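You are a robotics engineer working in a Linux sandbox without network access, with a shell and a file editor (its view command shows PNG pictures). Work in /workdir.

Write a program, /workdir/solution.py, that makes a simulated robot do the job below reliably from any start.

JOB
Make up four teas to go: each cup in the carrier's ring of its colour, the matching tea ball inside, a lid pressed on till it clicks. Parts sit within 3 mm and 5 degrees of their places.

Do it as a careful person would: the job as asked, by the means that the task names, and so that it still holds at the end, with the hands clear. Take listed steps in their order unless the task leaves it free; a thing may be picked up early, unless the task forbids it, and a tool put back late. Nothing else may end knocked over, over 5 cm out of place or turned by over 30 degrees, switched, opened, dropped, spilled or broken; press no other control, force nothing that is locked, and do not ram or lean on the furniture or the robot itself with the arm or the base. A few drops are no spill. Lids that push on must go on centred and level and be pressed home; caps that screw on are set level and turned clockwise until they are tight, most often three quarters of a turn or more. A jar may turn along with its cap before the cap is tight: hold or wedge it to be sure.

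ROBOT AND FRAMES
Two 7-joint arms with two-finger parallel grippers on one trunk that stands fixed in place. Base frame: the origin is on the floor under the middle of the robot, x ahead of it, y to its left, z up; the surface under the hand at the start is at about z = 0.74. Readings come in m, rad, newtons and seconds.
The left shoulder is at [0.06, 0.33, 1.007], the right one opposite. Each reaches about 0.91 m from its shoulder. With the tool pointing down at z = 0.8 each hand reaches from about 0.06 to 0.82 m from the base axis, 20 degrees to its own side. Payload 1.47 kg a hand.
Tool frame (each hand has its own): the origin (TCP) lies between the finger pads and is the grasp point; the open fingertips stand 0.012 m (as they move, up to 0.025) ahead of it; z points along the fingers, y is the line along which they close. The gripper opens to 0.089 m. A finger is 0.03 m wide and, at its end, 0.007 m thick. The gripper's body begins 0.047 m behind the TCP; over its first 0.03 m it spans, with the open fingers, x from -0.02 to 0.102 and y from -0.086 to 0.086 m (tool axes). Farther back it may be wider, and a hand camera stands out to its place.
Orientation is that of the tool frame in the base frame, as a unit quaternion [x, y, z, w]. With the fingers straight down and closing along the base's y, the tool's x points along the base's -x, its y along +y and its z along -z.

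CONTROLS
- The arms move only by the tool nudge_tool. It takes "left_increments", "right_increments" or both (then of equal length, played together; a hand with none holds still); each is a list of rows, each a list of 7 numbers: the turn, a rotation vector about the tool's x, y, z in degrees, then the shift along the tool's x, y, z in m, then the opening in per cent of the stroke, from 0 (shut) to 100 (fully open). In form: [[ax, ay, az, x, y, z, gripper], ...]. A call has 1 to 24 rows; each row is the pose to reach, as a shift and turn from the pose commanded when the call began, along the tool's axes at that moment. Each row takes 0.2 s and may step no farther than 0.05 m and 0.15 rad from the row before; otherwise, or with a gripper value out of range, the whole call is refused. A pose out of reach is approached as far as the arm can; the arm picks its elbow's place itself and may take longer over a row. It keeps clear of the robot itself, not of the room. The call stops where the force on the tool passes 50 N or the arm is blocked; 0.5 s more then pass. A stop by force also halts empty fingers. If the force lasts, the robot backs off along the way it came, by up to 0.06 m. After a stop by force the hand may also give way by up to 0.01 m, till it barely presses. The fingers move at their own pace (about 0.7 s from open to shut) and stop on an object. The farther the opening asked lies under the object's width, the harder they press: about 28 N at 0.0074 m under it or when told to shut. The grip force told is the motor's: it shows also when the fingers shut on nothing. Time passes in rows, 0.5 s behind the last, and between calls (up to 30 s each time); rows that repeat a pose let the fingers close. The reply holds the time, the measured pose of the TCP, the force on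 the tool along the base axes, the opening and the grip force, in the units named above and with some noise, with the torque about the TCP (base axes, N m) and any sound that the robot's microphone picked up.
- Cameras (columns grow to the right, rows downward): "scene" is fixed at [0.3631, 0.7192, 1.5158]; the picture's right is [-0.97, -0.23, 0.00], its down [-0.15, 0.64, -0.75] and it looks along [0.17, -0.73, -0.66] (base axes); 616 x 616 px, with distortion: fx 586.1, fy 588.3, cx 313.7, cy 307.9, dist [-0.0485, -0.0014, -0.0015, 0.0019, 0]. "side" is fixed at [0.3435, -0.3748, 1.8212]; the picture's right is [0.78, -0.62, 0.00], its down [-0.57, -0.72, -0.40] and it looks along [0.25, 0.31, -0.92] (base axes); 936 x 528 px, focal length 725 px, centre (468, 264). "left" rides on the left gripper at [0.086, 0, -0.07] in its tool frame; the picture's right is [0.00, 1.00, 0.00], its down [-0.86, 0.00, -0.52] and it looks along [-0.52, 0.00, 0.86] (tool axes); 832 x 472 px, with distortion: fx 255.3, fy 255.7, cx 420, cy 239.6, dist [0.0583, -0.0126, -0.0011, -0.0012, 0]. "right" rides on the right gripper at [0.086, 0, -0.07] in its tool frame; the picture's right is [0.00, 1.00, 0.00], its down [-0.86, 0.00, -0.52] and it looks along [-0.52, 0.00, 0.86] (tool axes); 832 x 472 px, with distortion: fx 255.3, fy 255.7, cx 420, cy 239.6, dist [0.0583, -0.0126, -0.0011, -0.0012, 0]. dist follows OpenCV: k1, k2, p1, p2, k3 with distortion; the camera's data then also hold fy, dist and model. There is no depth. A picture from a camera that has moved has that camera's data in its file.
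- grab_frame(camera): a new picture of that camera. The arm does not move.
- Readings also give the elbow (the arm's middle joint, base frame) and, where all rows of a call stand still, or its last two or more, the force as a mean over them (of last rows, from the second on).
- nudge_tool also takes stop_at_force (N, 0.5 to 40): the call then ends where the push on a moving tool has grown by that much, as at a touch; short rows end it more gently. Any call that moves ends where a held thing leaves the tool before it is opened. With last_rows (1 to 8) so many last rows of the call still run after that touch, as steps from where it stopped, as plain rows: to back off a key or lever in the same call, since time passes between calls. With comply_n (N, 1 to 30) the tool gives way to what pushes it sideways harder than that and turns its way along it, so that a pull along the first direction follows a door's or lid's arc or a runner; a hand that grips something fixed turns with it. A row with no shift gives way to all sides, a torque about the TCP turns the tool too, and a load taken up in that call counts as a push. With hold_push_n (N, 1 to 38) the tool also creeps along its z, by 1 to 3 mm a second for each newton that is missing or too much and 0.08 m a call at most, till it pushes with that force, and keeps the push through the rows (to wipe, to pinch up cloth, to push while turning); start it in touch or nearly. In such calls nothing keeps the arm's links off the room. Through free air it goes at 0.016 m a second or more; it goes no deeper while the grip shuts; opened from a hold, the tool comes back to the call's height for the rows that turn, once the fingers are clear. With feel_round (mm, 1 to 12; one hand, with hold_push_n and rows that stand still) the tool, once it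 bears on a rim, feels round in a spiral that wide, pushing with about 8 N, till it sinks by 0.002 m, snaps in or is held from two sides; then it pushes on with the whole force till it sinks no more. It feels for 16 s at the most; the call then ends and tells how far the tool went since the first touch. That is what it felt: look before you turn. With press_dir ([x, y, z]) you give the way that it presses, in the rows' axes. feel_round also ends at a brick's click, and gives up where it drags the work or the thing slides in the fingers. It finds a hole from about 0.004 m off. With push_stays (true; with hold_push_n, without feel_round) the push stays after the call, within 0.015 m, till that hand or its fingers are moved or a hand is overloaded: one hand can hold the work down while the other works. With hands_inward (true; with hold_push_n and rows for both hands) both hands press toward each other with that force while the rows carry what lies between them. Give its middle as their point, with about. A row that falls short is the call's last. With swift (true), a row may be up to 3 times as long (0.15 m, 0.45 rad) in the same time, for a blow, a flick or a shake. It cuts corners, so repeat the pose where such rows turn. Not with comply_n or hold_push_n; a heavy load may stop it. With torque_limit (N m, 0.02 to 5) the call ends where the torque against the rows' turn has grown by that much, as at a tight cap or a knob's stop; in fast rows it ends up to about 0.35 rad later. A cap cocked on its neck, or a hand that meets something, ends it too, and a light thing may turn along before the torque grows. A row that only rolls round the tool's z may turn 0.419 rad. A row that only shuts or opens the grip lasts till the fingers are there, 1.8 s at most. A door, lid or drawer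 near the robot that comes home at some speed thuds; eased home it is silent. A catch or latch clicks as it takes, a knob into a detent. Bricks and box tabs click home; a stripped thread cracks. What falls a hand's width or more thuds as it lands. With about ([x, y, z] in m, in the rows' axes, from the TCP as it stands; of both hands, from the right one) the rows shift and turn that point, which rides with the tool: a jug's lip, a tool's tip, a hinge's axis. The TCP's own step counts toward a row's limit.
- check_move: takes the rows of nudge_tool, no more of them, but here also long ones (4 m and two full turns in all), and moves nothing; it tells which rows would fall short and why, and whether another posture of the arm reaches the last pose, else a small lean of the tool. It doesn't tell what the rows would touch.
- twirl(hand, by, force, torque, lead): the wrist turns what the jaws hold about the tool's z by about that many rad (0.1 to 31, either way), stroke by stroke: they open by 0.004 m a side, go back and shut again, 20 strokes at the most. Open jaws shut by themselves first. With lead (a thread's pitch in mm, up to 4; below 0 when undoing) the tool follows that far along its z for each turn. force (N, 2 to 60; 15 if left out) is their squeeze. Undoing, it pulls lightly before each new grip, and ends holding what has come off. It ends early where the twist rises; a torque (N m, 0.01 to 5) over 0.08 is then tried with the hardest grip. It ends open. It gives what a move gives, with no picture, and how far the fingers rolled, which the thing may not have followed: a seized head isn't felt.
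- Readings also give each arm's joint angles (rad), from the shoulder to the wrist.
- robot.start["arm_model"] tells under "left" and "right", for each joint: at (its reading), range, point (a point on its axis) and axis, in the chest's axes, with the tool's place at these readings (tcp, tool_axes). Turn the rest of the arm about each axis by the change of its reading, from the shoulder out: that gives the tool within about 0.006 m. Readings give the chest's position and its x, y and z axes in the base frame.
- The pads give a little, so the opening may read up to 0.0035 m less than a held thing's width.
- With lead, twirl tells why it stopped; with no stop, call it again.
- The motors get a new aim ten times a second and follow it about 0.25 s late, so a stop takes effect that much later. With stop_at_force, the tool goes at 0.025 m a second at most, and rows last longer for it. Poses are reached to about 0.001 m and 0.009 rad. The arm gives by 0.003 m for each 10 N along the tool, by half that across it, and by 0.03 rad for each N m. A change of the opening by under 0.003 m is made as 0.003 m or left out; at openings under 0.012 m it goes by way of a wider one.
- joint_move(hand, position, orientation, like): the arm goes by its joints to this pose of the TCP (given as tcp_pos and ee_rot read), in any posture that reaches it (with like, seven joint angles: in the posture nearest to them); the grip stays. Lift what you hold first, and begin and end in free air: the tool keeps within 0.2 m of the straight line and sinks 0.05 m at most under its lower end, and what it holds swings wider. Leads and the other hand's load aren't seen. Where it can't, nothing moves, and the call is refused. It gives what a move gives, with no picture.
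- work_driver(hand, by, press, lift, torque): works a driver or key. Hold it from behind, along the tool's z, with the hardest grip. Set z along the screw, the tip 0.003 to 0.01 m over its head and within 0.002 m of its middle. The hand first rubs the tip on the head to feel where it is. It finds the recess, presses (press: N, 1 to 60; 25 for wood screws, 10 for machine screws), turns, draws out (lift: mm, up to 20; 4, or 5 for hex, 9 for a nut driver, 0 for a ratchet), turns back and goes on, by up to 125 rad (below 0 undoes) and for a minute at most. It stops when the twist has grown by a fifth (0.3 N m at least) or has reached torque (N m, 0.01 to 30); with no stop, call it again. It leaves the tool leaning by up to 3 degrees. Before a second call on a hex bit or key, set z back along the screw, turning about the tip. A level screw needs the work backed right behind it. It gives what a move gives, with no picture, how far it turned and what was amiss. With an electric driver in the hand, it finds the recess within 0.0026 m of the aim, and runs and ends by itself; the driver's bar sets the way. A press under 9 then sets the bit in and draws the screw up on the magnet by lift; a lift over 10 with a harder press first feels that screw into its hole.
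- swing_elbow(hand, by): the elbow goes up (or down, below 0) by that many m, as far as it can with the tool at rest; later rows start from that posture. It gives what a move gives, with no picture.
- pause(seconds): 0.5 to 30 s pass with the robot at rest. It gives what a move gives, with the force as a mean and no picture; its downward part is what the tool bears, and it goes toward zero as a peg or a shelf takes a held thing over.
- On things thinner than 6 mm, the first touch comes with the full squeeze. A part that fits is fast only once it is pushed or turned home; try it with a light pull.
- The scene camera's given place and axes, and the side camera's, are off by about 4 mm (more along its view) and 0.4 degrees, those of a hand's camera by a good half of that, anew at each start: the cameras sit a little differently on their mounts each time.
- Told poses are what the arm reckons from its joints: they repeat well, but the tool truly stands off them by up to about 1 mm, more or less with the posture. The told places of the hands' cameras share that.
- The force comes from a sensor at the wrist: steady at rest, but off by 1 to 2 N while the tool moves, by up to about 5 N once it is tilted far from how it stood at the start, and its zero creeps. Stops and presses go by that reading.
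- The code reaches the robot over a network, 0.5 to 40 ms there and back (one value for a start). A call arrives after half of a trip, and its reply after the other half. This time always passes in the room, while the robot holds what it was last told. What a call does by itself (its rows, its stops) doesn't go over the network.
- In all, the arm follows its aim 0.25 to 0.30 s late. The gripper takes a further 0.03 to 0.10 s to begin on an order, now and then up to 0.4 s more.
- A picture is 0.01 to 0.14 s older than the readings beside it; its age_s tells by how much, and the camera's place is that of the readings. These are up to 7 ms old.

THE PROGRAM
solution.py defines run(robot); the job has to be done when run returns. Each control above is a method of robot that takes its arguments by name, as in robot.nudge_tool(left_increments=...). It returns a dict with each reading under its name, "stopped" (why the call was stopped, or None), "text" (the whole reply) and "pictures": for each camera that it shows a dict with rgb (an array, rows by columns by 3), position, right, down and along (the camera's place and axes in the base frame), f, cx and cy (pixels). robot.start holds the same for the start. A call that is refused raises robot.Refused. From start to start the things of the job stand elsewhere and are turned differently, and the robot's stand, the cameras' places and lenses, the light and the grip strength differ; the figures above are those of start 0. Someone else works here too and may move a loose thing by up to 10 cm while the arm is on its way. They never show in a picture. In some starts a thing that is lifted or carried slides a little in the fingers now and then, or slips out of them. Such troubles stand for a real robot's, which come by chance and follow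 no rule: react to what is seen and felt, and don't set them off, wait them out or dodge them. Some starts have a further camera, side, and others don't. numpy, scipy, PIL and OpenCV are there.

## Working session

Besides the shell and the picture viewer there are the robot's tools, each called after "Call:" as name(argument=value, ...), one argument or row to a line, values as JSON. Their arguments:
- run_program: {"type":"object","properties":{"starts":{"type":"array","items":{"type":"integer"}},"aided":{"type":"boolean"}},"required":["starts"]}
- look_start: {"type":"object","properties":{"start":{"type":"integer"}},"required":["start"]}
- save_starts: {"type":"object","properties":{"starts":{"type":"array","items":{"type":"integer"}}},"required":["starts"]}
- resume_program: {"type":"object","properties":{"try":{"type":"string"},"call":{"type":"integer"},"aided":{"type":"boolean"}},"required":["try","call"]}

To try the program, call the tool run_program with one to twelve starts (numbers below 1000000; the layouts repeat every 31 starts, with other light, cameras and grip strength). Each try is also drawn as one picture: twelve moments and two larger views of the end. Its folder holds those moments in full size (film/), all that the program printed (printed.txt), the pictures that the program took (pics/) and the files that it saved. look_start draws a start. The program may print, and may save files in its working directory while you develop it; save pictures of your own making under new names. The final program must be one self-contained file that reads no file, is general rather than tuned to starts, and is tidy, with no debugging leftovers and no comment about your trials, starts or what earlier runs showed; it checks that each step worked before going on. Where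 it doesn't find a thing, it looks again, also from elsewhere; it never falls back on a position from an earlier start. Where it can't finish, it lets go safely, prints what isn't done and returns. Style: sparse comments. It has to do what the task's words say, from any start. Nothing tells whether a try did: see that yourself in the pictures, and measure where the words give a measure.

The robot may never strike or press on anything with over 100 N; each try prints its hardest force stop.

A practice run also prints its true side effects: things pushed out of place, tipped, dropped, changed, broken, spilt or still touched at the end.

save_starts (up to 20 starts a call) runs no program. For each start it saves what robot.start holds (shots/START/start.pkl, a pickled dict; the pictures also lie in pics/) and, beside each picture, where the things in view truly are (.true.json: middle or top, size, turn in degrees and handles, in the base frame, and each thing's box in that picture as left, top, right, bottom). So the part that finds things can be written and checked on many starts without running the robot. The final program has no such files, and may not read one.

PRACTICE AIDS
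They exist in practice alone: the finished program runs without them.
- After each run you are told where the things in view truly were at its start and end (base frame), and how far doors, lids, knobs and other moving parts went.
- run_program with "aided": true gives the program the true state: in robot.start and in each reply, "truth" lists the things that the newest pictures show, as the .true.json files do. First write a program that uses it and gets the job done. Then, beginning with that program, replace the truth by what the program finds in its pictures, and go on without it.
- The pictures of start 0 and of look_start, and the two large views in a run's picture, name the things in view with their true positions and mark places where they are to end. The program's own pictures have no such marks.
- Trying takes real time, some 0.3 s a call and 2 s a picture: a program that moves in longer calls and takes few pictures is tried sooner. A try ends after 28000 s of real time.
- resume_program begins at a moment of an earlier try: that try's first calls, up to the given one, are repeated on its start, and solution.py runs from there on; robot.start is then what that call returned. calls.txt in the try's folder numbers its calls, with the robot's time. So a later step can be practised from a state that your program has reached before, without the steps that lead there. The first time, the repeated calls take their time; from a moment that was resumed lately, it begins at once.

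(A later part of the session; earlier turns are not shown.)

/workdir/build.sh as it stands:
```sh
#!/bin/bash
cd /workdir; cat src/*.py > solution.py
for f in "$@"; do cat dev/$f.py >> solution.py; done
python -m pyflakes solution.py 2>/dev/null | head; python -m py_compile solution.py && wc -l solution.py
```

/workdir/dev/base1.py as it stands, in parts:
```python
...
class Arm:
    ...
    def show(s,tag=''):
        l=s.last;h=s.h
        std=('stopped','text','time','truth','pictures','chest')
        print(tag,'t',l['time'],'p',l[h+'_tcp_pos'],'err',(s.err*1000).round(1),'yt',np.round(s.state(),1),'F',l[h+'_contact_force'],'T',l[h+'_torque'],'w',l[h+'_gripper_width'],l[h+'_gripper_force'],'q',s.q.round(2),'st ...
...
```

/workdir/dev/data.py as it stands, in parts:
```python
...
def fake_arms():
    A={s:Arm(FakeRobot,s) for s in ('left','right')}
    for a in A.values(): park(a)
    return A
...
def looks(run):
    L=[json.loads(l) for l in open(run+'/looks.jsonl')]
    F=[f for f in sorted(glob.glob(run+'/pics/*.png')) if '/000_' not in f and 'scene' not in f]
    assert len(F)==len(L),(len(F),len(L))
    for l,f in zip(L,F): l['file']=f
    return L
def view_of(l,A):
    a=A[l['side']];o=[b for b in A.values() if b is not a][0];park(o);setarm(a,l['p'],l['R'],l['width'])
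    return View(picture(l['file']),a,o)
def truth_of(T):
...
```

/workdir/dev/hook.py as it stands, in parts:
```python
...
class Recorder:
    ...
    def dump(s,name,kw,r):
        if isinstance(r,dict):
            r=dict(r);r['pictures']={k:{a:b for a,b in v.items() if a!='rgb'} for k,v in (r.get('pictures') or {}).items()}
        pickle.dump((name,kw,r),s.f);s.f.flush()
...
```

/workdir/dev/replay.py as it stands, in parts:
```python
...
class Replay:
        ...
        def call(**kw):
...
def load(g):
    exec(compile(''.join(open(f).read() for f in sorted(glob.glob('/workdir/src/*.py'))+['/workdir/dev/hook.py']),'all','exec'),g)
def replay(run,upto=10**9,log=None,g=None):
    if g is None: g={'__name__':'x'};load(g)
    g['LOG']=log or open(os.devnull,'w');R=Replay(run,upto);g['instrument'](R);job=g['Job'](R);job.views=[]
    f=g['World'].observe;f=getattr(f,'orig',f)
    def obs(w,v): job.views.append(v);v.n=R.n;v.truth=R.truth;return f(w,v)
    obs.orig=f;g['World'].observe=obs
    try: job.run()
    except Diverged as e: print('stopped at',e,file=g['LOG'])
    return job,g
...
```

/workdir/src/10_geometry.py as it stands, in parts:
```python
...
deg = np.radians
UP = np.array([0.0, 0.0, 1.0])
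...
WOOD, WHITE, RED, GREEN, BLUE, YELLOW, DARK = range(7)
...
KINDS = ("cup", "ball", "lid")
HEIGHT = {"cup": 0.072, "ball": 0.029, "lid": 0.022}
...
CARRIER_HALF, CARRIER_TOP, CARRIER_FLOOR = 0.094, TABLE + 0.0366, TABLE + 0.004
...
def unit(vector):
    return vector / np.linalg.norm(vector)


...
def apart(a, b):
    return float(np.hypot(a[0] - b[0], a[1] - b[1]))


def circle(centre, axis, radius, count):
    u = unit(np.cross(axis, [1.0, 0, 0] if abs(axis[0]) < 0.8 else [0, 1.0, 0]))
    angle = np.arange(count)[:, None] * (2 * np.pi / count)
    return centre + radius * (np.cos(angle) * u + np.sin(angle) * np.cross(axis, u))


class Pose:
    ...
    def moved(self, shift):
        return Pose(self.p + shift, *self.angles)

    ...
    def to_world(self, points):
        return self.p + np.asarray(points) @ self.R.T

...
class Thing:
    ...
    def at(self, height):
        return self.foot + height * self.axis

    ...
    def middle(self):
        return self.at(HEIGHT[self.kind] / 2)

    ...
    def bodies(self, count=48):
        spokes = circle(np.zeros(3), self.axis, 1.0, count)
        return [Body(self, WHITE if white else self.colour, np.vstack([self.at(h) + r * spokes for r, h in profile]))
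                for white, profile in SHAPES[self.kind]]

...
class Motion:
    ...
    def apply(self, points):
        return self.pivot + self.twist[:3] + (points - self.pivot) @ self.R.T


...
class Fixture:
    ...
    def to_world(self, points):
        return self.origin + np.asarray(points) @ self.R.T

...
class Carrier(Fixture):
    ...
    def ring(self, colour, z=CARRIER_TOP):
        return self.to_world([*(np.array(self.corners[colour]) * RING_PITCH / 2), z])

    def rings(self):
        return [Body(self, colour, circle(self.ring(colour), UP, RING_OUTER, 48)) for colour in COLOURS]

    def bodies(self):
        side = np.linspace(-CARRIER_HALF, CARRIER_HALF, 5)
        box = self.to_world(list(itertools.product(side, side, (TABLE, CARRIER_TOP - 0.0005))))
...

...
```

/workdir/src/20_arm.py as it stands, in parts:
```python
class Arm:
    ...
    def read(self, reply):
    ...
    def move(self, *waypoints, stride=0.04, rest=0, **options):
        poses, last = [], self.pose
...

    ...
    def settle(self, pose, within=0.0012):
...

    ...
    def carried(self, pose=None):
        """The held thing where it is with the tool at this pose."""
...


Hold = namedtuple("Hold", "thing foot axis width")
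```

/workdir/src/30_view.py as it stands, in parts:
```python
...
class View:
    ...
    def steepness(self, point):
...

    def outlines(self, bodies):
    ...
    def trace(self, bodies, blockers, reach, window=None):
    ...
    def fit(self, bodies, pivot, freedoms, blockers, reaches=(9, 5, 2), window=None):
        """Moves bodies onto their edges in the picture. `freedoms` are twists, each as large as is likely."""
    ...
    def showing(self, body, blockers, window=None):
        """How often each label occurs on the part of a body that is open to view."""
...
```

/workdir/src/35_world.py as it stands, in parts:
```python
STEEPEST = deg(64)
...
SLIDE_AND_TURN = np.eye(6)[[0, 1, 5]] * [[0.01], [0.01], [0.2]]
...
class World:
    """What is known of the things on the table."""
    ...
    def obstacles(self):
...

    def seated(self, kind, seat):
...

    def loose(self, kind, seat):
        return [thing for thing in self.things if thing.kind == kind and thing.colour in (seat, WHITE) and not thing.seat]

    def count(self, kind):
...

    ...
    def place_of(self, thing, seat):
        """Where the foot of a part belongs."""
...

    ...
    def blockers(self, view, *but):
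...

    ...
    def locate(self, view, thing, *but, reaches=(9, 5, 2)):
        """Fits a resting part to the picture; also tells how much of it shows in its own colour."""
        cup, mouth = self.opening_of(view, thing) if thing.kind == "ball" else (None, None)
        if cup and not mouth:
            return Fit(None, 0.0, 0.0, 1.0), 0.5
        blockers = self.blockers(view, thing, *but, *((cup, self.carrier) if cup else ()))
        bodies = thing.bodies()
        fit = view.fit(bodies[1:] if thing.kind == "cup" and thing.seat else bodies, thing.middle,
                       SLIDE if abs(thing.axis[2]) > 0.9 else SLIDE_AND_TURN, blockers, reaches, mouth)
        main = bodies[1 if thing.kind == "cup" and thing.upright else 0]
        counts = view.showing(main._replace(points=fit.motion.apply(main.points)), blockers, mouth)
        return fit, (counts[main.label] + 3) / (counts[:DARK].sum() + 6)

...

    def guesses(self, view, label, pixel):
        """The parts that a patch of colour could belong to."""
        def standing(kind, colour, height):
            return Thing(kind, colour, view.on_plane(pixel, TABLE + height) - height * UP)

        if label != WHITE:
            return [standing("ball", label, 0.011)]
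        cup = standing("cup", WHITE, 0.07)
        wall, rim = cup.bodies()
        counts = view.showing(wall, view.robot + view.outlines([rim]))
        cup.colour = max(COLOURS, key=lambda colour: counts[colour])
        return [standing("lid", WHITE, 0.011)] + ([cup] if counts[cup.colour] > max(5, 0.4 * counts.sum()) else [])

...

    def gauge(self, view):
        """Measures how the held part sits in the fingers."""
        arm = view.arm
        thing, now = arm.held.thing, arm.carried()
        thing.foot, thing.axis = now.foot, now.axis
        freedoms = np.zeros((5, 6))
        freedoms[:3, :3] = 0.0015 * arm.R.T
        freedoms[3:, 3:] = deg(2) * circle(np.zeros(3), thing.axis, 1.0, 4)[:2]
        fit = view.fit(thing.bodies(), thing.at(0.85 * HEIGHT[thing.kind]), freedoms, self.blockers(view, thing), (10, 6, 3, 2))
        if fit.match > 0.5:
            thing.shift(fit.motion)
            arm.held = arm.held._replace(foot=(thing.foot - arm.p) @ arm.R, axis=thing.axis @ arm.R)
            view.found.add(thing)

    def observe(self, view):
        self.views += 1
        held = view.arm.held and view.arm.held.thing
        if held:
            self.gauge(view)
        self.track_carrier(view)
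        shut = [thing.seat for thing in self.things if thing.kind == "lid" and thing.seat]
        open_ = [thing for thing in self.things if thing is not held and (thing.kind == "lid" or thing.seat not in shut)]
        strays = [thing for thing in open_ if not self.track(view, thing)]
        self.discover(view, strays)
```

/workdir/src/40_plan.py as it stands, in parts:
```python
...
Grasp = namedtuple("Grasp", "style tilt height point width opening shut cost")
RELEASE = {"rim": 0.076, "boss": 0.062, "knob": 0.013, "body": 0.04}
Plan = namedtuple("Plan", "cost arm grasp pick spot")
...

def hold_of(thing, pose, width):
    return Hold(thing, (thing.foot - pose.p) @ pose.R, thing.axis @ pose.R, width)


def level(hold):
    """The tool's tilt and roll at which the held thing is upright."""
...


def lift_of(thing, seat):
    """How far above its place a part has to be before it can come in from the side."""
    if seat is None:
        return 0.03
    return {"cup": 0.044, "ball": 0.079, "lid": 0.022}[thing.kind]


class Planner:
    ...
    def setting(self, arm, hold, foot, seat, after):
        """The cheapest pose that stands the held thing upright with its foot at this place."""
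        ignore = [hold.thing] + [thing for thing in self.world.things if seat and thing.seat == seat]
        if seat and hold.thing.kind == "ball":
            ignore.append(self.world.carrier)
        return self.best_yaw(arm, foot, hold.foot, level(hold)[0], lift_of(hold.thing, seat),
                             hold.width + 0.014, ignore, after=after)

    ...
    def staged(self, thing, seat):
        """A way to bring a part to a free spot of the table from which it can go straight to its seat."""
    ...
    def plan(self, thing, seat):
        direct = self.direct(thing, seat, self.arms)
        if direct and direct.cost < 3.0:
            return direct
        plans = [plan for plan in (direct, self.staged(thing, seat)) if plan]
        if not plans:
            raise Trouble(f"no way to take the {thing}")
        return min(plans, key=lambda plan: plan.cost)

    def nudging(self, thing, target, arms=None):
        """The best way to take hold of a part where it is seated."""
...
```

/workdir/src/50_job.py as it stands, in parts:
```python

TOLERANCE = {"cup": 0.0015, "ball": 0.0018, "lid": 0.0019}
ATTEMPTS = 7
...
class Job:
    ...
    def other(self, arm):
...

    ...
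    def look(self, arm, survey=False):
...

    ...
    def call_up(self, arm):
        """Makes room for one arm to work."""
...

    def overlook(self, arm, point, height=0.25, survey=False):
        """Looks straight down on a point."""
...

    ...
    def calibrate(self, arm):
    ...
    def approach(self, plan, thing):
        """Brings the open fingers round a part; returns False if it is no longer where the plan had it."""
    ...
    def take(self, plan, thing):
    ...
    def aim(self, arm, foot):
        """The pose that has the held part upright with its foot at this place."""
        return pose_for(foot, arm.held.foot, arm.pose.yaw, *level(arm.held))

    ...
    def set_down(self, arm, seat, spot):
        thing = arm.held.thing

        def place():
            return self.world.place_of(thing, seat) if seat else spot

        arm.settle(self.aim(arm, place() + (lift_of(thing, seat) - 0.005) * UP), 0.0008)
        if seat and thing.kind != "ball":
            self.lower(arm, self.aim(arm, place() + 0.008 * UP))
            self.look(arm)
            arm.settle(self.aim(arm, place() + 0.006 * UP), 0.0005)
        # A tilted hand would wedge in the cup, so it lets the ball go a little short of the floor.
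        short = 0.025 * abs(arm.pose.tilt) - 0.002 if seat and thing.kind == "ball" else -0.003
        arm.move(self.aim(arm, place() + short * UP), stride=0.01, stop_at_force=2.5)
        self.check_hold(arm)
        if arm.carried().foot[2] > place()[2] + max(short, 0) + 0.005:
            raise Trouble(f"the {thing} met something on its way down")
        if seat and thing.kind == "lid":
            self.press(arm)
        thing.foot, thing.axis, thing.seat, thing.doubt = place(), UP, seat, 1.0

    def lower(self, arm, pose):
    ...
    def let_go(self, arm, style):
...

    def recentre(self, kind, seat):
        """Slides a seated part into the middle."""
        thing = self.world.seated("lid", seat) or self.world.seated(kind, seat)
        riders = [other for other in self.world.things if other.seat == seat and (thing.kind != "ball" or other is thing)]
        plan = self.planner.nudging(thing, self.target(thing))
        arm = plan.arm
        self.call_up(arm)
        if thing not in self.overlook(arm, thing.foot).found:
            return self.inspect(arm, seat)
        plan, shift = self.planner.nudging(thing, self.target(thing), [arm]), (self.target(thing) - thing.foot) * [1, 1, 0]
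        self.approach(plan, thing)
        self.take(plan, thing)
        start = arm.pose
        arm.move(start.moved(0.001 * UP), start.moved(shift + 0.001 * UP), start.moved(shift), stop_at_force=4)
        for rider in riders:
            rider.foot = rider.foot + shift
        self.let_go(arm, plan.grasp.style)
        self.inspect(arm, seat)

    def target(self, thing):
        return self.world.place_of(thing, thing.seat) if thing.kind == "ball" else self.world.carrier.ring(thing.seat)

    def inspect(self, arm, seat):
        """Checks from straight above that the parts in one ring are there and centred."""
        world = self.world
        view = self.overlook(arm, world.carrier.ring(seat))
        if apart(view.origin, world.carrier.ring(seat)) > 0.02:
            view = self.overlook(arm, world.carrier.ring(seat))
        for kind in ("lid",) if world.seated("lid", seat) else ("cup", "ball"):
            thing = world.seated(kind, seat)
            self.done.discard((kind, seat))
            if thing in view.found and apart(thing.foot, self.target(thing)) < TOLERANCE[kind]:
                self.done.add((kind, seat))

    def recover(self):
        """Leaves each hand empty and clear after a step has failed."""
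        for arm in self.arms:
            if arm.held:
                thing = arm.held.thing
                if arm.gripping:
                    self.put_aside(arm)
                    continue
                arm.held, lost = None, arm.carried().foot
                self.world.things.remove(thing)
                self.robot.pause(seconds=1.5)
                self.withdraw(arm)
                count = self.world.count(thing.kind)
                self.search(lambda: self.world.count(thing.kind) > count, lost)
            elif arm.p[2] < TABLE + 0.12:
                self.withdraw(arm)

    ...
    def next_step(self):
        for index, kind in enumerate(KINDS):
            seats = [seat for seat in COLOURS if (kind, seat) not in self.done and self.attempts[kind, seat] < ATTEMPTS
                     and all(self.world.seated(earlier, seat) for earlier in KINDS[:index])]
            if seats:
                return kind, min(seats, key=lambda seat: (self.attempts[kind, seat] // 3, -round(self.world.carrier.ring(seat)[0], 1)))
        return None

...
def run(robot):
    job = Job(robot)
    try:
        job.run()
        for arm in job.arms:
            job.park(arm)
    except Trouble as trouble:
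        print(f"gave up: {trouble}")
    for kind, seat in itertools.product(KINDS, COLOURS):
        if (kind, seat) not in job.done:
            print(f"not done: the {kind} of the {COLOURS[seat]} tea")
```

```bash
cd /workdir; cut -c1-210 runs/014_start32/log.txt
```

```text
    #5 survey l n=111
    #6 survey r n=211
    #8 survey l n=323 car(-3.1 0.7)
    #10 calibrate l n=443 car(-3.2 -1.0)
    #12 calibrate l n=443 car(-1.7 1.6)
    #14 calibrate l n=443 car(1.4 2.0)
  calib True 2.6 1.1 3.7 [-0.06 -0.25 -0.  ]
    #17 survey r n=444 car(2.8 2.6)
    #19 calibrate r n=444 car(0.9 -0.5)
    #21 calibrate r n=444 car(0.8 1.6)
    #23 calibrate r n=444 car(-0.8 1.5)
  calib True 0.1 -0.2 -1.1 [-0.15 -0.32  0.  ]
SURVEY [('lid', [0.48, 0.2]), ('blue cup', [0.44, 0.02]), ('red ball', [0.65, 0.17]), ('green cup', [0.51, -0.28]), ('lid', [0.82, -0.09]), ('yellow cup', [0.74, 0.27]), ('lid', [0.76, 0.18]), ('green ball', [0
FETCH cup red call 23 t=46
  plan red cup [ 0.404 -0.096] left rim tilt 8 cost 0.44 spot None
    #26 approach l n=444
    #29 approach l n=444
    #33 bring_over l n=444 car(-0.4 -0.4) held foot[-12.3 1.1 74.0] lev[8.8 0.7] err[-1.3 0.9 -1.0] tilt 1.3/1
    #36 set_down l n=444 car(-0.5 -0.5) held foot[-14.8 2.2 75.1] lev[10.   1.5] err[-2.3 1.6 -3.1] tilt 1.5/1
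    #44 inspect l n=444 car(-0.1 -0.9) cup off[1.4 -1.1] err[-0.3 -0.4]
RECENTRE cup red call 44
  reposture left [-2.44   0.422  2.244  2.215 -0.358  1.22   0.305]
    #48 recentre l n=444 car(-0.6 -0.5) !green cup err[-3.7 -4.0 0.0] cup off[1.5 -1.3] err[-0.2 -0.6]
  plan red cup [0.705 0.046] left rim tilt 8 cost 0.49 spot None
    #56 inspect l n=444 car(-0.5 -1.0) cup off[-0.6 -0.8] err[-0.2 -0.2]
FETCH cup yellow call 56 t=96
  plan yellow cup [0.741 0.27 ] left rim tilt 15 cost 0.70 spot None
    #58 approach l n=444
    #60 approach l n=444
    #64 bring_over l n=444 car(-0.2 -1.1) held foot[-20.4 2.8 72.2] lev[15.7  1.1] err[-2.1 1.8 -2.9] tilt 1.5/3
    #68 set_down l n=444 car(-0.0 -1.2) held foot[-23.0 4.6 73.0] lev[17.2  2.9] err[-3.5 2.2 -4.5] tilt 2.3/2
    #75 inspect l n=444 car(0.1 -1.0) cup off[0.9 -1.7] err[-0.3 0.1]
RECENTRE cup yellow call 75
    #78 recentre r n=344 car(0.0 0.3) cup off[0.9 -1.8] err[-0.5 -0.2]
  plan yellow cup [ 0.705 -0.051] right rim tilt 8 cost 0.50 spot None
    #86 inspect r n=344 car(-0.3 0.3) cup off[-0.3 0.4] err[-0.7 -0.0]
FETCH cup green call 86 t=138
    #89 search l n=344
    #91 search l n=344
    #94 search r n=344
    #96 search r n=344
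    #99 search l n=344
    #102 search r n=344
  plan green cup [ 0.513 -0.281] right rim tilt 0 cost 0.26 spot None
    #104 approach r n=344
    #107 approach r n=344
    #111 bring_over r n=344 car(-0.8 -0.2) held foot[-2.2 -2.1 75.6] lev[-0.2 -1.1] err[-1.9 0.5 -2.2] tilt 1.1/1
    #115 set_down r n=344 car(-0.8 -0.4) held foot[-3.2 -3.6 76.3] lev[-0. -2.] err[-3.1 1.0 -2.7] tilt 0.7/0
    #122 inspect r n=444 car(-0.9 -0.3) cup off[1.8 -1.1] err[0.3 0.5]
RECENTRE cup green call 122
    #125 recentre l n=444 car(-0.7 -1.3) cup off[1.8 -1.0] err[0.2 0.4]
  plan green cup [0.612 0.045] left rim tilt 0 cost 0.31 spot None
    #133 inspect l n=444 car(-0.3 -0.7) cup off[-1.3 -1.2] err[0.1 0.1]
RECENTRE cup green call 133
    #135 recentre l n=444 car(-0.4 -0.8) cup off[-1.2 -1.2] err[0.1 0.1]
  plan green cup [0.609 0.044] left rim tilt 0 cost 0.31 spot None
    #143 inspect l n=444 car(-0.6 -1.2) cup off[-0.3 -0.8] err[0.9 0.3]
FETCH cup blue call 143 t=224
  plan blue cup [0.445 0.022] left rim tilt 0 cost 0.25 spot None
    #145 approach l n=444
    #147 approach l n=444
    #151 bring_over l n=444 car(-0.6 -0.9) held foot[-3.1 3.2 73.9] lev[0.5 0.6] err[-2.7 0.5 -2.1] tilt 0.8/1
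    #155 set_down l n=444 car(-0.4 -1.2) held foot[-3.1 3.5 74.9] lev[-0.2  1.4] err[-2.6 0.9 -2.4] tilt 1.2/1
    #162 inspect l n=444 car(-0.8 -0.6) cup off[1.7 0.3] err[-0.2 -0.8]
RECENTRE cup blue call 162
    #165 recentre r n=444 car(-0.9 0.3) cup off[1.7 0.3] err[-0.3 -0.6]
  plan blue cup [ 0.612 -0.051] right rim tilt 0 cost 0.32 spot None
    #173 inspect r n=444 car(-0.5 0.2) cup off[0.1 0.1] err[0.2 0.0]
FETCH ball red call 173 t=263
  plan red ball [0.645 0.165] left knob tilt 0 cost 0.64 spot None
    #176 approach l n=444 car(-0.4 -0.9)
    #179 approach l n=444
    #183 bring_over l n=444 car(-0.2 -0.3) held foot[-0.3 0.5 48.3] lev[-0.1  0.3] err[0.0 -0.6 -0.2] tilt 0.4/1
    #189 inspect l n=444 car(-0.2 -0.4) ball off[0.3 -0.8] err[0.0 -0.5] cup off[-0.3 -0.3] err[0.4 -1.0]
FETCH ball yellow call 189 t=287
  plan yellow ball [ 0.77  -0.244] right knob tilt 4 cost 0.81 spot None
    #192 approach r n=444
    #194 approach r n=444
    #198 bring_over r n=444 car(-0.2 1.3) held foot[-2.5 -0.9 48.7] lev[ 4.  -0.3] err[-0.3 -0.8 0.3] tilt 0.4/1
    #204 inspect r n=444 car(-0.3 0.7) cup off[-0.9 0.4] err[-0.8 -0.6] ball off[-1.1 0.8] err[-0.1 -1.1]
FETCH ball green call 204 t=311
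  plan green ball [0.802 0.045] left knob tilt 19 cost 2.38 spot None
    #207 approach l n=444
    #209 approach l n=444
    #213 bring_over l n=444 car(-0.4 -0.5) held(NOT GAUGED) foot[-15.2 -0.0 48.1] lev[19.1  0. ] err[0.9 -0.4 -0.5] tilt 0.2/1
    #219 inspect l n=444 car(-0.5 -0.4) ball off[-1.2 -2.6] err[0.5 0.1] cup off[0.4 -1.8] err[0.1 -0.1]
RECENTRE cup green call 219
    #221 recentre l n=444 car(-0.5 -0.6) ball off[-1.2 -2.6] err[0.5 0.2] cup off[0.4 -1.9] err[0.1 -0.1]
  plan green cup [0.611 0.041] left rim tilt 0 cost 0.32 spot None
    #229 inspect l n=444 car(-0.5 -0.5) ball off[-2.5 -1.7] err[0.2 0.1] cup off[-0.6 -0.1] err[0.1 -0.4]
RECENTRE ball green call 229
    #232 recentre r n=444 car(-1.1 0.3) ball off[-2.6 -1.6] err[0.3 0.3] cup off[-0.7 -0.1] err[0.2 -0.2]
  plan green ball [0.607 0.043] right knob tilt 0 cost 0.33 spot None
    #240 inspect r n=444 car(-1.3 0.3) ball off[-1.0 -0.3] err[-0.2 -0.4] cup off[-0.7 -0.2] err[0.2 -0.3]
FETCH ball blue call 240 t=367
  plan blue ball [ 0.701 -0.341] right knob tilt 0 cost 0.35 spot None
    #242 approach r n=444
    #244 approach r n=444
    #248 bring_over r n=444 car(-0.3 0.3) held foot[-0.8 -0.3 48.3] lev[-0.2 -0.5] err[-1.0 0.1 0.4] tilt 0.5/0 cup off[-0.8 0.2] err[-0.7 -0.7] ball off[-1.0 0.6] err[0.1 -0.3]
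    #255 inspect r n=444 car(-0.5 0.2) ball off[-0.1 -0.6] err[-0.0 0.3] cup off[0.1 -0.2] err[0.2 -0.3]
FETCH lid red call 255 t=390
  plan lid [0.757 0.171] left boss tilt 5 cost 0.55 spot None
    #258 approach l n=444
    #261 approach l n=444
    #265 bring_over l n=444 car(-0.1 -0.6) held foot[-3.3 1.0 36.2] lev[5.5 0.5] err[-0.4 -0.4 -0.6] tilt 0.6/0
    #268 set_down l n=444 car(-0.2 -0.3) held foot[-3.4 0.9 36.2] lev[5.7 0.2] err[0.1 -0.7 0.2] tilt 0.1/1
    pressed ['snap'] [ 0.2 -0.1  6.7]
    #278 inspect l n=444 car(-0.5 -0.5) lid off[-0.1 -0.0] err[0.5 -0.7]
FETCH lid yellow call 278 t=419
  plan lid [ 0.822 -0.094] right boss tilt 25 cost 1.33 spot None
    #281 approach r n=444
    #283 approach r n=444
    #287 bring_over r n=444 car(-0.2 1.1) held foot[-15.0 -0.7 37.1] lev[24.8 -0. ] err[-0.9 -0.3 -0.9] tilt 0.3/0
    #291 set_down r n=444 car(-0.4 0.8) held foot[-15.9 -0.2 37.2] lev[25.   0.4] err[-1.5 -0.8 -1.5] tilt 0.2/0
    pressed ['snap'] [0.2 0.3 6.7]
    #302 inspect r n=444 car(-0.3 0.8) lid off[0.2 1.7] err[-0.7 -1.2]
FETCH lid green call 302 t=450
  plan lid [0.485 0.2  ] left boss tilt 0 cost 0.24 spot None
    #305 approach l n=444
    #308 approach l n=444
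    #312 bring_over l n=444 car(-0.4 -0.4) held foot[-0.5 0.8 34.4] lev[ 0.3 -0.1] err[-0.8 -0.6 -0.4] tilt 0.2/0 lid off[-0.2 0.2] err[0.5 -0.5]
    #316 set_down l n=444 car(-0.2 -0.4) held foot[-0.4 0.8 34.4] lev[ 0.7 -0.4] err[-0.2 -0.4 -0.6] tilt 0.6/0 lid off[-0.2 0.2] err[0.5 -0.5]
    pressed ['snap'] [ 0.9 -0.5  5.3]
    #327 inspect l n=444 car(-0.3 -0.6) lid off[0.5 -0.7] err[0.2 0.0]
FETCH lid blue call 327 t=482
  plan lid [ 0.621 -0.431] right boss tilt 0 cost 0.33 spot None
    #330 approach r n=444
    #332 approach r n=444
    #336 bring_over r n=444 car(-0.2 0.5) held foot[-0.7 -0.6 35.3] lev[ 0.4 -0.2] err[-1.3 0.4 -1.1] tilt 0.3/0 lid off[0.1 1.8] err[-0.9 -0.2]
    #340 set_down r n=444 car(-0.4 0.5) held foot[-0.8 -0.3 35.0] lev[ 0.5 -0.1] err[-0.9 0.3 -0.5] tilt 0.1/1 lid off[0.0 1.7] err[-0.9 -0.3]
    pressed ['snap'] [ 0.8 -0.3  4.8]
    #351 inspect r n=444 car(-0.1 -0.7) lid off[1.6 0.6] err[-0.3 0.5]
END calls 352 robot s 516 real s 661 cpu 25
```

```bash
cd /workdir; cat > dev/show.py <<'E'
"""python dev/show.py run out call[:x0,y0,x1,y1,scale] ...  : views with the world model drawn right after observe"""
import sys;sys.path.insert(0,'/workdir/dev')
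from replay import *
import cv2
run,out=sys.argv[1:3];want={int(a.split(':')[0]):[float(x) for x in a.split(':')[1].split(',')] if ':' in a else [0,0,832,472,1] for a in sys.argv[3:]}
g={'__name__':'x'};load(g);ims=[]
orig=g['World'].observe
def obs(w,v):
    orig(w,v)
    if v.n in want:
        x0,y0,x1,y1,k=want[v.n];im=cv2.resize(v.image.astype(np.uint8),None,fx=k,fy=k,interpolation=cv2.INTER_CUBIC)
        if not os.environ.get('RAW'):
          for o in w.obstacles()+[None]:
            for u in (v.outlines(o.bodies()) if o else v.robot):
                cv2.polylines(im,[(((u.corners+.5)*k-.5)*16).astype(np.int32)],True,(0,255,255) if o in v.found else (255,0,255) if o else (120,120,255),1,cv2.LINE_AA,4)
        im=np.ascontiguousarray(im[int(y0*k):int(y1*k),int(x0*k):int(x1*k)]);cv2.putText(im,str(v.n),(4,16),0,.5,(255,255,0));ims.append(im)
g['World'].observe=obs
replay(run,max(want),g=g)
cols=int(os.environ.get('COLS',2));H=max(i.shape[0] for i in ims);W=max(i.shape[1] for i in ims)
S=np.zeros((H*((len(ims)+cols-1)//cols),W*min(cols,len(ims)),3),np.uint8)
for k,i in enumerate(ims):S[k//cols*H:k//cols*H+i.shape[0],k%cols*W:k%cols*W+i.shape[1]]=i
Image.fromarray(S).save(out)
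E
python dev/show.py runs/014_start32 tmp/a.png 64:310,150,530,370,3 68:310,150,530,370,3; python - <<'E'
import sys;sys.path.insert(0,'/workdir/dev')
from replay import *
R=Replay('/workdir/runs/014_start32');last=None
for i,(n,k,r) in enumerate(R.calls):
    if isinstance(r,dict) and n=='grab_frame':
        for t in r['truth']:
            if 'carrier' in t['name'] and (t['centre'],t['yaw'])!=last: last=(t['centre'],t['yaw']);print(i,last,end='; ')
E
```

```text
8 ([0.655, 0.0, 0.758], -90.0); 44 ([0.656, 0.0, 0.758], -90.0); 75 ([0.657, -0.001, 0.758], -90.0); 122 ([0.658, -0.001, 0.758], -90.0); 133 ([0.658, -0.002, 0.758], -90.0); 143 ([0.658, -0.003, 0.758], -90.0); 162 ([0.659, -0.004, 0.758], -90.0); 351 ([0.659, -0.003, 0.758], -90.0); 
```

View /workdir/tmp/a.png

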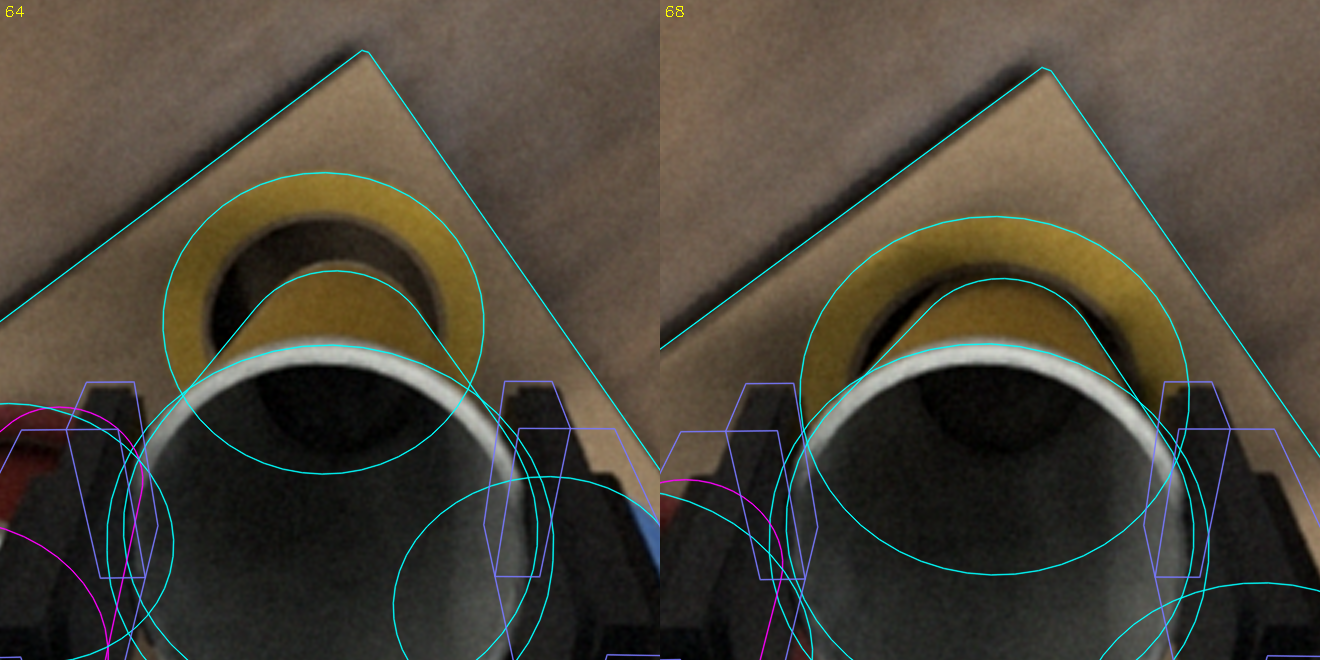

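```bash
cd /workdir; cat > tmp/t8.py <<'E'
import sys;sys.path.insert(0,'dev')
from survey_eval import *
OUT=[]
for run in ['runs/011_start34']+sorted(glob.glob('runs/012_start*')):
    A=fake_arms();L=looks(run);W=World();cal={'left':[],'right':[]}
    for l in L[:10]:
        if l['tag']=='calib':
            v=view_of(l,A);th,car,card=truth_of(l['truth']);W.carrier=car;W.things=th;cal[l['side']].append(v)
            if len(cal[l['side']])==3: W.calibrate(A[l['side']],cal[l['side']])
    for l in L:
        if l['tag']=='over':
            v=view_of(l,A);th,car,card=truth_of(l['truth']);a=A[l['side']]
            OUT.append((run,l,a.mount.copy()))
pickle.dump(OUT,open('tmp/over.pkl','wb'));print(len(OUT))
E
sed -i 's/W.dbg,//' dev/survey_eval.py; python tmp/t8.py
cat > tmp/t9.py <<'E'
import sys;sys.path.insert(0,'dev')
from data import *
A=fake_arms();RES={}
SX,SY,PW=[float(x) for x in sys.argv[1:4]]
for run,l,m in pickle.load(open('tmp/over.pkl','rb')):
    if l['held'][0]!='cup':continue
    a=A[l['side']];a.mount=m;v=view_of(l,A);th,car,card=truth_of(l['truth']);W=World();W.things=th;W.carrier=car
    x=min([t for t in th if t.kind=='cup'],key=lambda t:apart(t.foot,a.p))
    if x.tilt>0 or not car: continue
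    f=v.fit(car.rings(),car.to_world(CARRIER_TOP*UP),SLIDE_AND_TURN,W.blockers(v,car),(8,4,2))
    if f.doubt>4e-4: continue
    x.foot=x.foot+f.motion.twist[:3]; x.foot[2]=(a.p+a.R@np.array(l['held'][2]))[2]
    ey=a.R[:,1];ex=np.cross(ey,-UP);sq=1-a.width/0.0624
    def bend(P):
        d=P-x.foot;s=(np.clip(d[:,2],0,1)/0.07)**PW*sq
        return P+np.outer(d@ex*s*SX,ex)-np.outer(d@ey*s*SY,ey)
    B=[b._replace(points=bend(b.points)) for b in x.bodies()]
    bl=W.blockers(v,x)
    for k,b in enumerate(B):
        P,N,G,_=v.trace([b],bl+v.outlines([B[1-k]]),8);ok=np.isfinite(G)
        for p,g in zip(P[ok],G[ok]):
            d=p-x.foot;ang=abs(np.degrees(np.arctan2(d@ey,d@ex)))
            RES.setdefault((k,round(d[2]/0.015)*15 if k==0 else 70,round(ang/20)*20),[]).append(g*np.linalg.norm(p-v.origin)/255*1000*(unit(p-v.origin)@v.axes[2])**1.5)
for k,x in sorted(RES.items()):
    if len(x)>15: print(k,len(x),np.median(x).round(2),(np.subtract(*np.percentile(x,[84,16]))/2).round(2))
E
python tmp/t9.py 0 0 1
```

```text
111
(0, 45, 60) 25 -2.35 0.22
(1, 70, 0) 66 0.17 0.68
(1, 70, 20) 121 -0.2 0.59
(1, 70, 40) 119 -1.42 0.65
(1, 70, 120) 41 -1.86 0.57
(1, 70, 140) 92 -1.27 0.78
(1, 70, 160) 104 -0.55 0.68
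(1, 70, 180) 52 -0.26 0.6
```

```bash
cd /workdir; sed -i 's/if len(x)>15/if len(x)>4/; s/if x.tilt>0 or/if x.tilt>1 or/; s/bl=W.blockers(v,x)$/bl=W.blockers(v,x,car)/' tmp/t9.py; python tmp/t9.py 0 0.85 0; echo; python tmp/t9.py 0 0.85 1 | grep '^(0'; RAW=1 COLS=3 python dev/show.py runs/014_start32 tmp/a.png 33:320,170,520,440,2.2 111:320,170,520,440,2.2 151:320,170,520,440,2.2
```

```text
(0, 0, 0) 112 -0.4 0.66
(0, 0, 20) 201 -0.42 0.63
(0, 0, 40) 203 -0.05 0.62
(0, 0, 60) 132 0.07 0.66
(0, 15, 40) 24 -0.04 0.35
(0, 15, 60) 239 0.02 0.59
(0, 30, 40) 23 -0.12 0.45
(0, 30, 60) 128 0.17 1.58
(0, 45, 60) 202 0.1 0.6
(0, 60, 60) 16 0.02 0.21
(1, 70, 0) 265 0.37 0.8
(1, 70, 20) 505 0.35 0.71
(1, 70, 40) 482 0.13 0.58
(1, 70, 60) 120 0.07 0.55
(1, 70, 120) 223 -0.1 0.57
(1, 70, 140) 354 -0.14 0.5
(1, 70, 160) 412 -0.13 0.45
(1, 70, 180) 210 -0.21 0.46

(0, 0, 0) 107 -0.42 0.72
(0, 0, 20) 209 -0.67 0.58
(0, 0, 40) 205 -1.11 0.59
(0, 0, 60) 205 -1.61 0.64
(0, 15, 60) 233 -1.48 0.56
(0, 30, 60) 161 -0.42 2.68
(0, 45, 60) 198 -0.69 0.42
```

View /workdir/tmp/a.png

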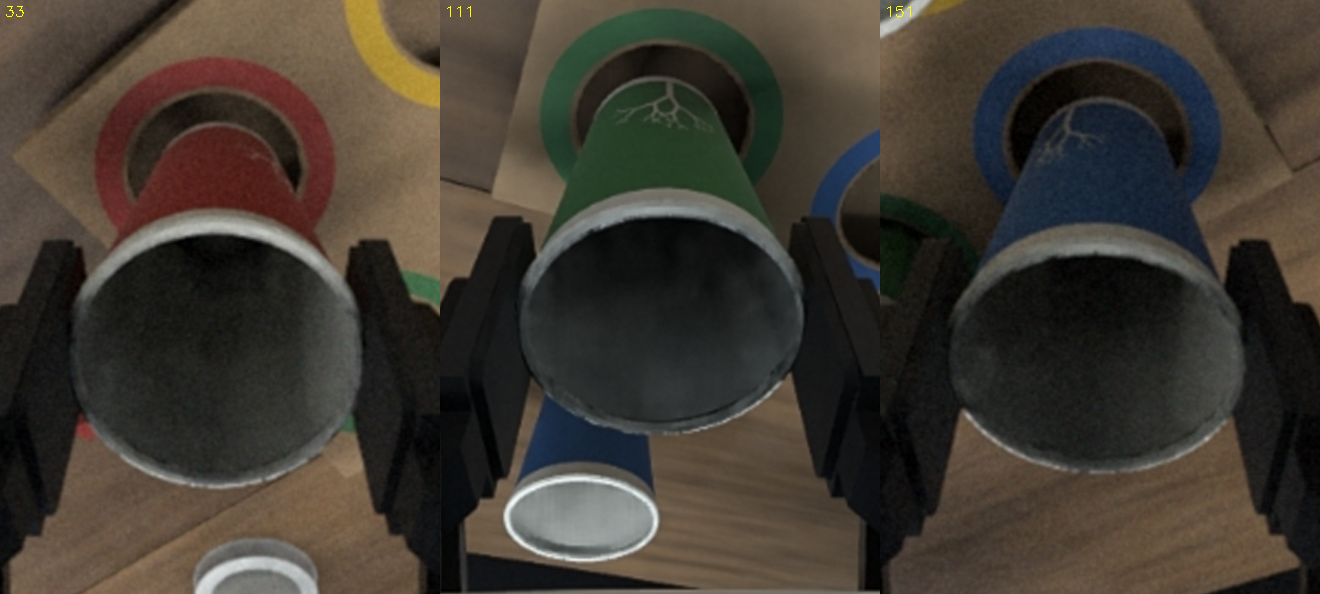

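```bash
cd /workdir; python dev/show.py runs/014_start32 tmp/a.png 78 94 96 102
```

```text
(no output)
```

View /workdir/tmp/a.png

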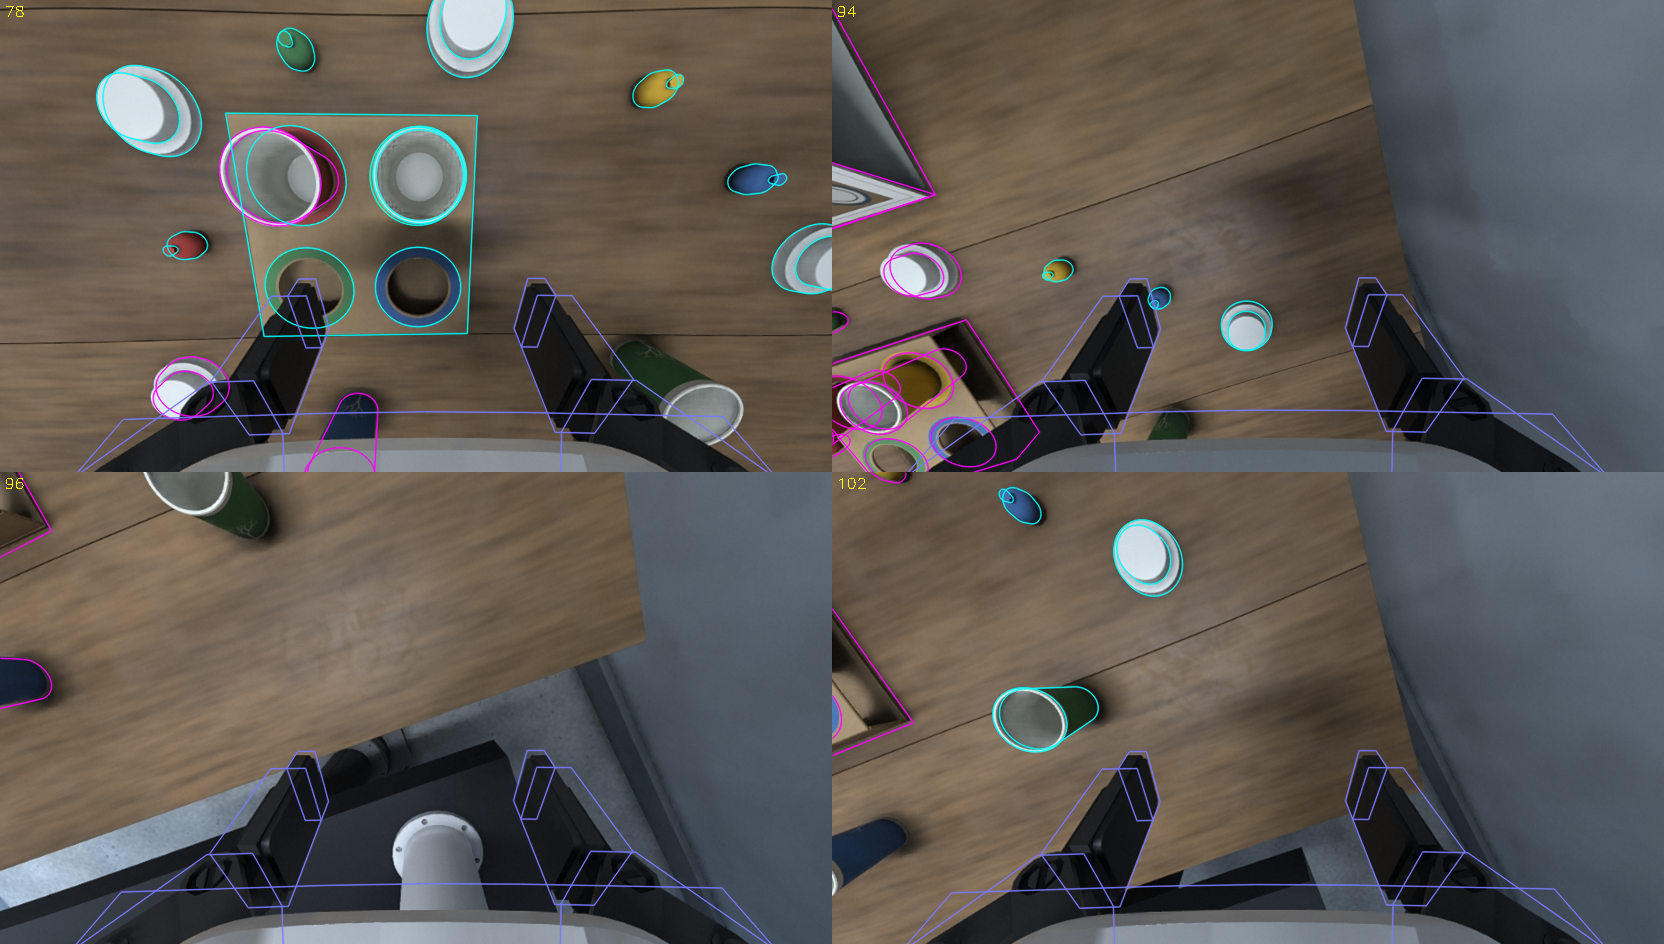

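```bash
cd /workdir; cat > tmp/t10.py <<'E'
import sys;sys.path.insert(0,'/workdir/dev')
from replay import *
g={'__name__':'x'};load(g);orig=g['World'].track
def tr(w,v,t):
    fit,filled=w.locate(v,t);st=np.degrees(v.steepness(t.middle));r=orig(w,v,t)
    if not r: print(v.n,t,t.seat,t.foot[:2].round(2),'steep %.0f seen %.2f match %.2f filled %.2f'%(st,fit.seen,fit.match,filled),'misses',t.misses,'REMOVED' if t not in w.things else '')
    return r
g['World'].track=tr
replay(sys.argv[1],g=g)
E
python tmp/t10.py runs/014_start32
```

```text
17 yellow cup None [0.74 0.27] steep 61 seen 0.39 match 1.00 filled 0.50 misses 1 
33 blue cup None [0.45 0.03] steep 63 seen 0.37 match 0.90 filled 0.50 misses 1 
48 blue cup None [0.45 0.03] steep 51 seen 0.49 match 0.96 filled 0.50 misses 2 
64 green cup None [ 0.51 -0.29] steep 61 seen 0.36 match 0.88 filled 0.50 misses 1 
75 green cup None [ 0.51 -0.29] steep 55 seen 0.53 match 0.71 filled 0.50 misses 2 
78 green cup None [ 0.51 -0.29] steep 55 seen 0.48 match 0.47 filled 0.96 misses 3 REMOVED
96 blue cup None [0.45 0.02] steep 58 seen 0.32 match 0.97 filled 0.50 misses 1 
99 blue cup None [0.45 0.02] steep 55 seen 0.54 match 0.79 filled 0.50 misses 2 
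102 blue cup None [0.45 0.02] steep 62 seen 0.56 match 0.89 filled 0.50 misses 3 REMOVED
```

```bash
cd /workdir; python - <<'E'
def sub(f,*pairs):
    s=open(f).read()
    for a,b in pairs:
        assert a in s,a
        s=s.replace(a,b)
    open(f,'w').write(s)
open('dev/ed.py','w').write('''def sub(f,*pairs):
    f='/workdir/src/'+f if '/' not in f else f;s=open(f).read()
    for a,b in pairs:
        assert s.count(a)==1,(s.count(a),a)
        s=s.replace(a,b)
    open(f,'w').write(s)
def between(f,a,b,new):
    f='/workdir/src/'+f if '/' not in f else f;s=open(f).read();i=s.index(a);j=s.index(b,i+1) if b else len(s)
    open(f,'w').write(s[:i]+new+s[j:])
''')
E
cat > tmp/e.py <<'E'
import sys;sys.path.insert(0,'/workdir/dev')
from ed import *
between('35_world.py','        main = bodies[1 if','    def guesses','''        bodies = [body._replace(points=fit.motion.apply(body.points)) for body in bodies]
        counts = [view.showing(body, blockers + view.outlines([other]), mouth) for body, other in zip(bodies, bodies[::-1])]
        own = sum(count[body.label] for count, body in zip(counts, bodies))
        return fit, (own + 3) / (sum(counts)[:DARK].sum() + 6)

    def track(self, view, thing):
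        """Follows a part; returns False if it ought to show in this picture and does not."""
        steepness = view.steepness(thing.middle)
        if steepness > (deg(20) if thing.seat else STEEPEST):
            return True
        fit, filled = self.locate(view, thing)
        if fit.seen < 0.3:
            return True
        if fit.match < 0.5 or filled < 0.6:
            thing.misses += fit.seen > 0.6 and steepness < deg(45)
            if filled < 0.25 or thing.misses > 2:
                self.things.remove(thing)
            return False
        doubt = fit.doubt + view.slack * np.tan(steepness)
        if doubt < max(1.2 * thing.doubt, 0.0008) or np.linalg.norm(fit.motion.twist[:2]) > 0.002 + 3 * doubt:
            for body in self.riders(thing) if thing.kind == "lid" else [thing]:
                body.shift(fit.motion)
            thing.doubt = doubt
            view.found.add(thing)
        thing.misses, thing.last_seen = 0, self.views
        return True

''')
sub('35_world.py',('''    def loose(self''','''    def riders(self, thing):
        """The parts that move when this one is slid."""
        return [other for other in self.things if other is thing or (thing.seat and other.seat == thing.seat and thing.kind != "ball")]

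    def loose(self'''))
between('35_world.py','    def gauge','    def observe','''    def gauge(self, view):
        """Measures how the held part sits in the fingers, which squeeze a cup oval."""
        arm = view.arm
        thing, now, closing = arm.held.thing, arm.carried(), arm.R[:, 1]
        thing.foot, thing.axis = now.foot, now.axis
        squash = max(0.0, 1 - (arm.width + 0.0011) / 0.0624) * (thing.kind == "cup")
        bodies = [body._replace(points=body.points - squash * np.outer((body.points - thing.foot) @ closing, closing))
                  for body in thing.bodies()]
        freedoms = np.zeros((5, 6))
        freedoms[:3, :3] = [[0.0015], [0.0005], [0.0015]] * arm.R.T
        freedoms[3:, 3:] = deg(2) * circle(np.zeros(3), thing.axis, 1.0, 4)[:2]
        fit = view.fit(bodies, thing.at(0.85 * HEIGHT[thing.kind]), freedoms, self.blockers(view, thing, self.carrier),
                       (10, 6, 3, 2))
        if fit.match > 0.5:
            thing.shift(fit.motion)
            arm.held = hold_of(thing, arm.pose, arm.held.width)._replace(
                **{"lean": arm.held.lean} if thing.kind == "ball" else {})
            view.found.add(thing)

''')
between('20_arm.py','Hold = namedtuple',None,'''# A held thing in the tool's frame; `lean` is the tilt and roll at which the tool sets it down.
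Hold = namedtuple("Hold", "thing foot axis width lean")


def hold_of(thing, pose, width):
    x, y, z = axis = thing.axis @ pose.R
    return Hold(thing, (thing.foot - pose.p) @ pose.R, axis, width, (np.arctan2(x, -z), -np.arcsin(y)))
''')
between('40_plan.py','def hold_of','def lift_of','')
sub('40_plan.py',('level(hold)[0]','hold.lean[0]'),
 ('''        if direct and direct.cost < 3.0:''','''        if direct and direct.cost < 3.0 and (thing.kind != "ball" or direct.grasp.tilt <= BALL_TILT):'''),
 ('''        plans = [plan for plan in (direct, self.staged(thing, seat)) if plan]
''','''        if direct and thing.kind == "ball" and direct.grasp.tilt > BALL_TILT:
            direct = direct._replace(cost=direct.cost + 5)
        plans = [plan for plan in (direct, self.staged(thing, seat)) if plan]
'''),
 ('RELEASE = {','BALL_TILT = deg(10.5)\nRELEASE = {'))
sub('50_job.py',('*level(arm.held))','*arm.held.lean)'),
 ('TOLERANCE = {"cup": 0.0015, "ball": 0.0018, "lid": 0.0019}','TOLERANCE = 0.0017'))
between('50_job.py','        arm.settle(self.aim(arm, place() + (lift_of','        arm.move(self.aim(arm, place() + short','''        arm.settle(self.aim(arm, place() + (lift_of(thing, seat) - 0.005) * UP))
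        # A tilted hand would wedge in the cup, so it lets the ball go a little short of the floor.
        tilted = seat and thing.kind == "ball" and abs(arm.pose.tilt) > BALL_TILT + deg(1)
        short = 0.04 * (abs(arm.pose.tilt) - BALL_TILT) if tilted else -0.003
        if seat:
            self.lower(arm, self.aim(arm, place() + (short + 0.01) * UP))
            if thing.kind == "lid":
                self.look(arm)
            arm.settle(self.aim(arm, place() + (short + 0.008) * UP), 0.0005)
''')
between('50_job.py','    def recentre','    def recover','''    def recentre(self, kind, seat):
        """Slides a seated part into the middle."""
        thing = self.world.seated("lid", seat) or self.world.seated(kind, seat)
        arm = self.planner.nudging(thing, self.target(thing), self.arms).arm
        self.call_up(arm)
        if thing in self.inspect(arm, seat).found and (kind, seat) not in self.done:
            plan = self.planner.nudging(thing, self.target(thing), [arm])
            self.approach(plan, thing)
            self.take(plan, thing)
            shift = (self.target(thing) - arm.carried().foot) * [1, 1, 0]
            goal = arm.pose.moved(shift)
            for _ in range(2):
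                if apart(arm.p, goal.p) > 0.0003:
                    arm.move(goal, rest=1, stop_at_force=4)
            shift = (arm.carried().foot - thing.foot) * [1, 1, 0]
            for rider in self.world.riders(thing):
                rider.foot = rider.foot + shift
            self.let_go(arm, plan.grasp.style)
            self.inspect(arm, seat)

    def target(self, thing):
        return self.world.place_of(thing, thing.seat) if thing.kind == "ball" else self.world.carrier.ring(thing.seat)

    def inspect(self, arm, seat):
        """Checks from straight above that the parts in one ring are there and centred."""
        world = self.world
        view = self.overlook(arm, world.carrier.ring(seat))
        if apart(view.origin, world.carrier.ring(seat)) > 0.02:
            view = self.overlook(arm, world.carrier.ring(seat))
        cup, ball, lid = (world.seated(kind, seat) for kind in KINDS)
        for thing in (lid,) if lid else (cup, ball):
            if thing in view.found and apart(thing.foot, self.target(thing)) < TOLERANCE:
                self.done.add(thing)
            else:
                self.done.discard(thing)
        if ball and ball in self.done and apart(ball.foot, world.carrier.ring(seat)) > 1.4 * TOLERANCE:
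            self.done.discard(lid or cup)
        return view

    def is_done(self, kind, seat):
        return self.world.seated(kind, seat) in self.done

''')
sub('50_job.py',('and (kind, seat) not in self.done:\n            plan','and thing not in self.done:\n            plan'),
 ('if (kind, seat) not in self.done and self','if not self.is_done(kind, seat) and self'),
 ('if (kind, seat) not in job.done:','if not job.is_done(kind, seat):'))
sub('/workdir/dev/hook.py',('level(arm.held)','arm.held.lean'))
E
python tmp/e.py; ./build.sh hook; python dev/replay.py runs/014_start32 2>&1 | grep -E 'held|stopped|Error' | cut -c1-150; python dev/show.py runs/014_start32 tmp/a.png 33:320,170,520,370,3
```

```text
1523 solution.py
    #33 bring_over l n=444 car(-0.4 -0.4) held foot[-10.1 1.1 72.8] lev[8.5 0.4] err[-0.0 -0.4 0.6] tilt 0.8/1
stopped at call 36: nudge_tool
```

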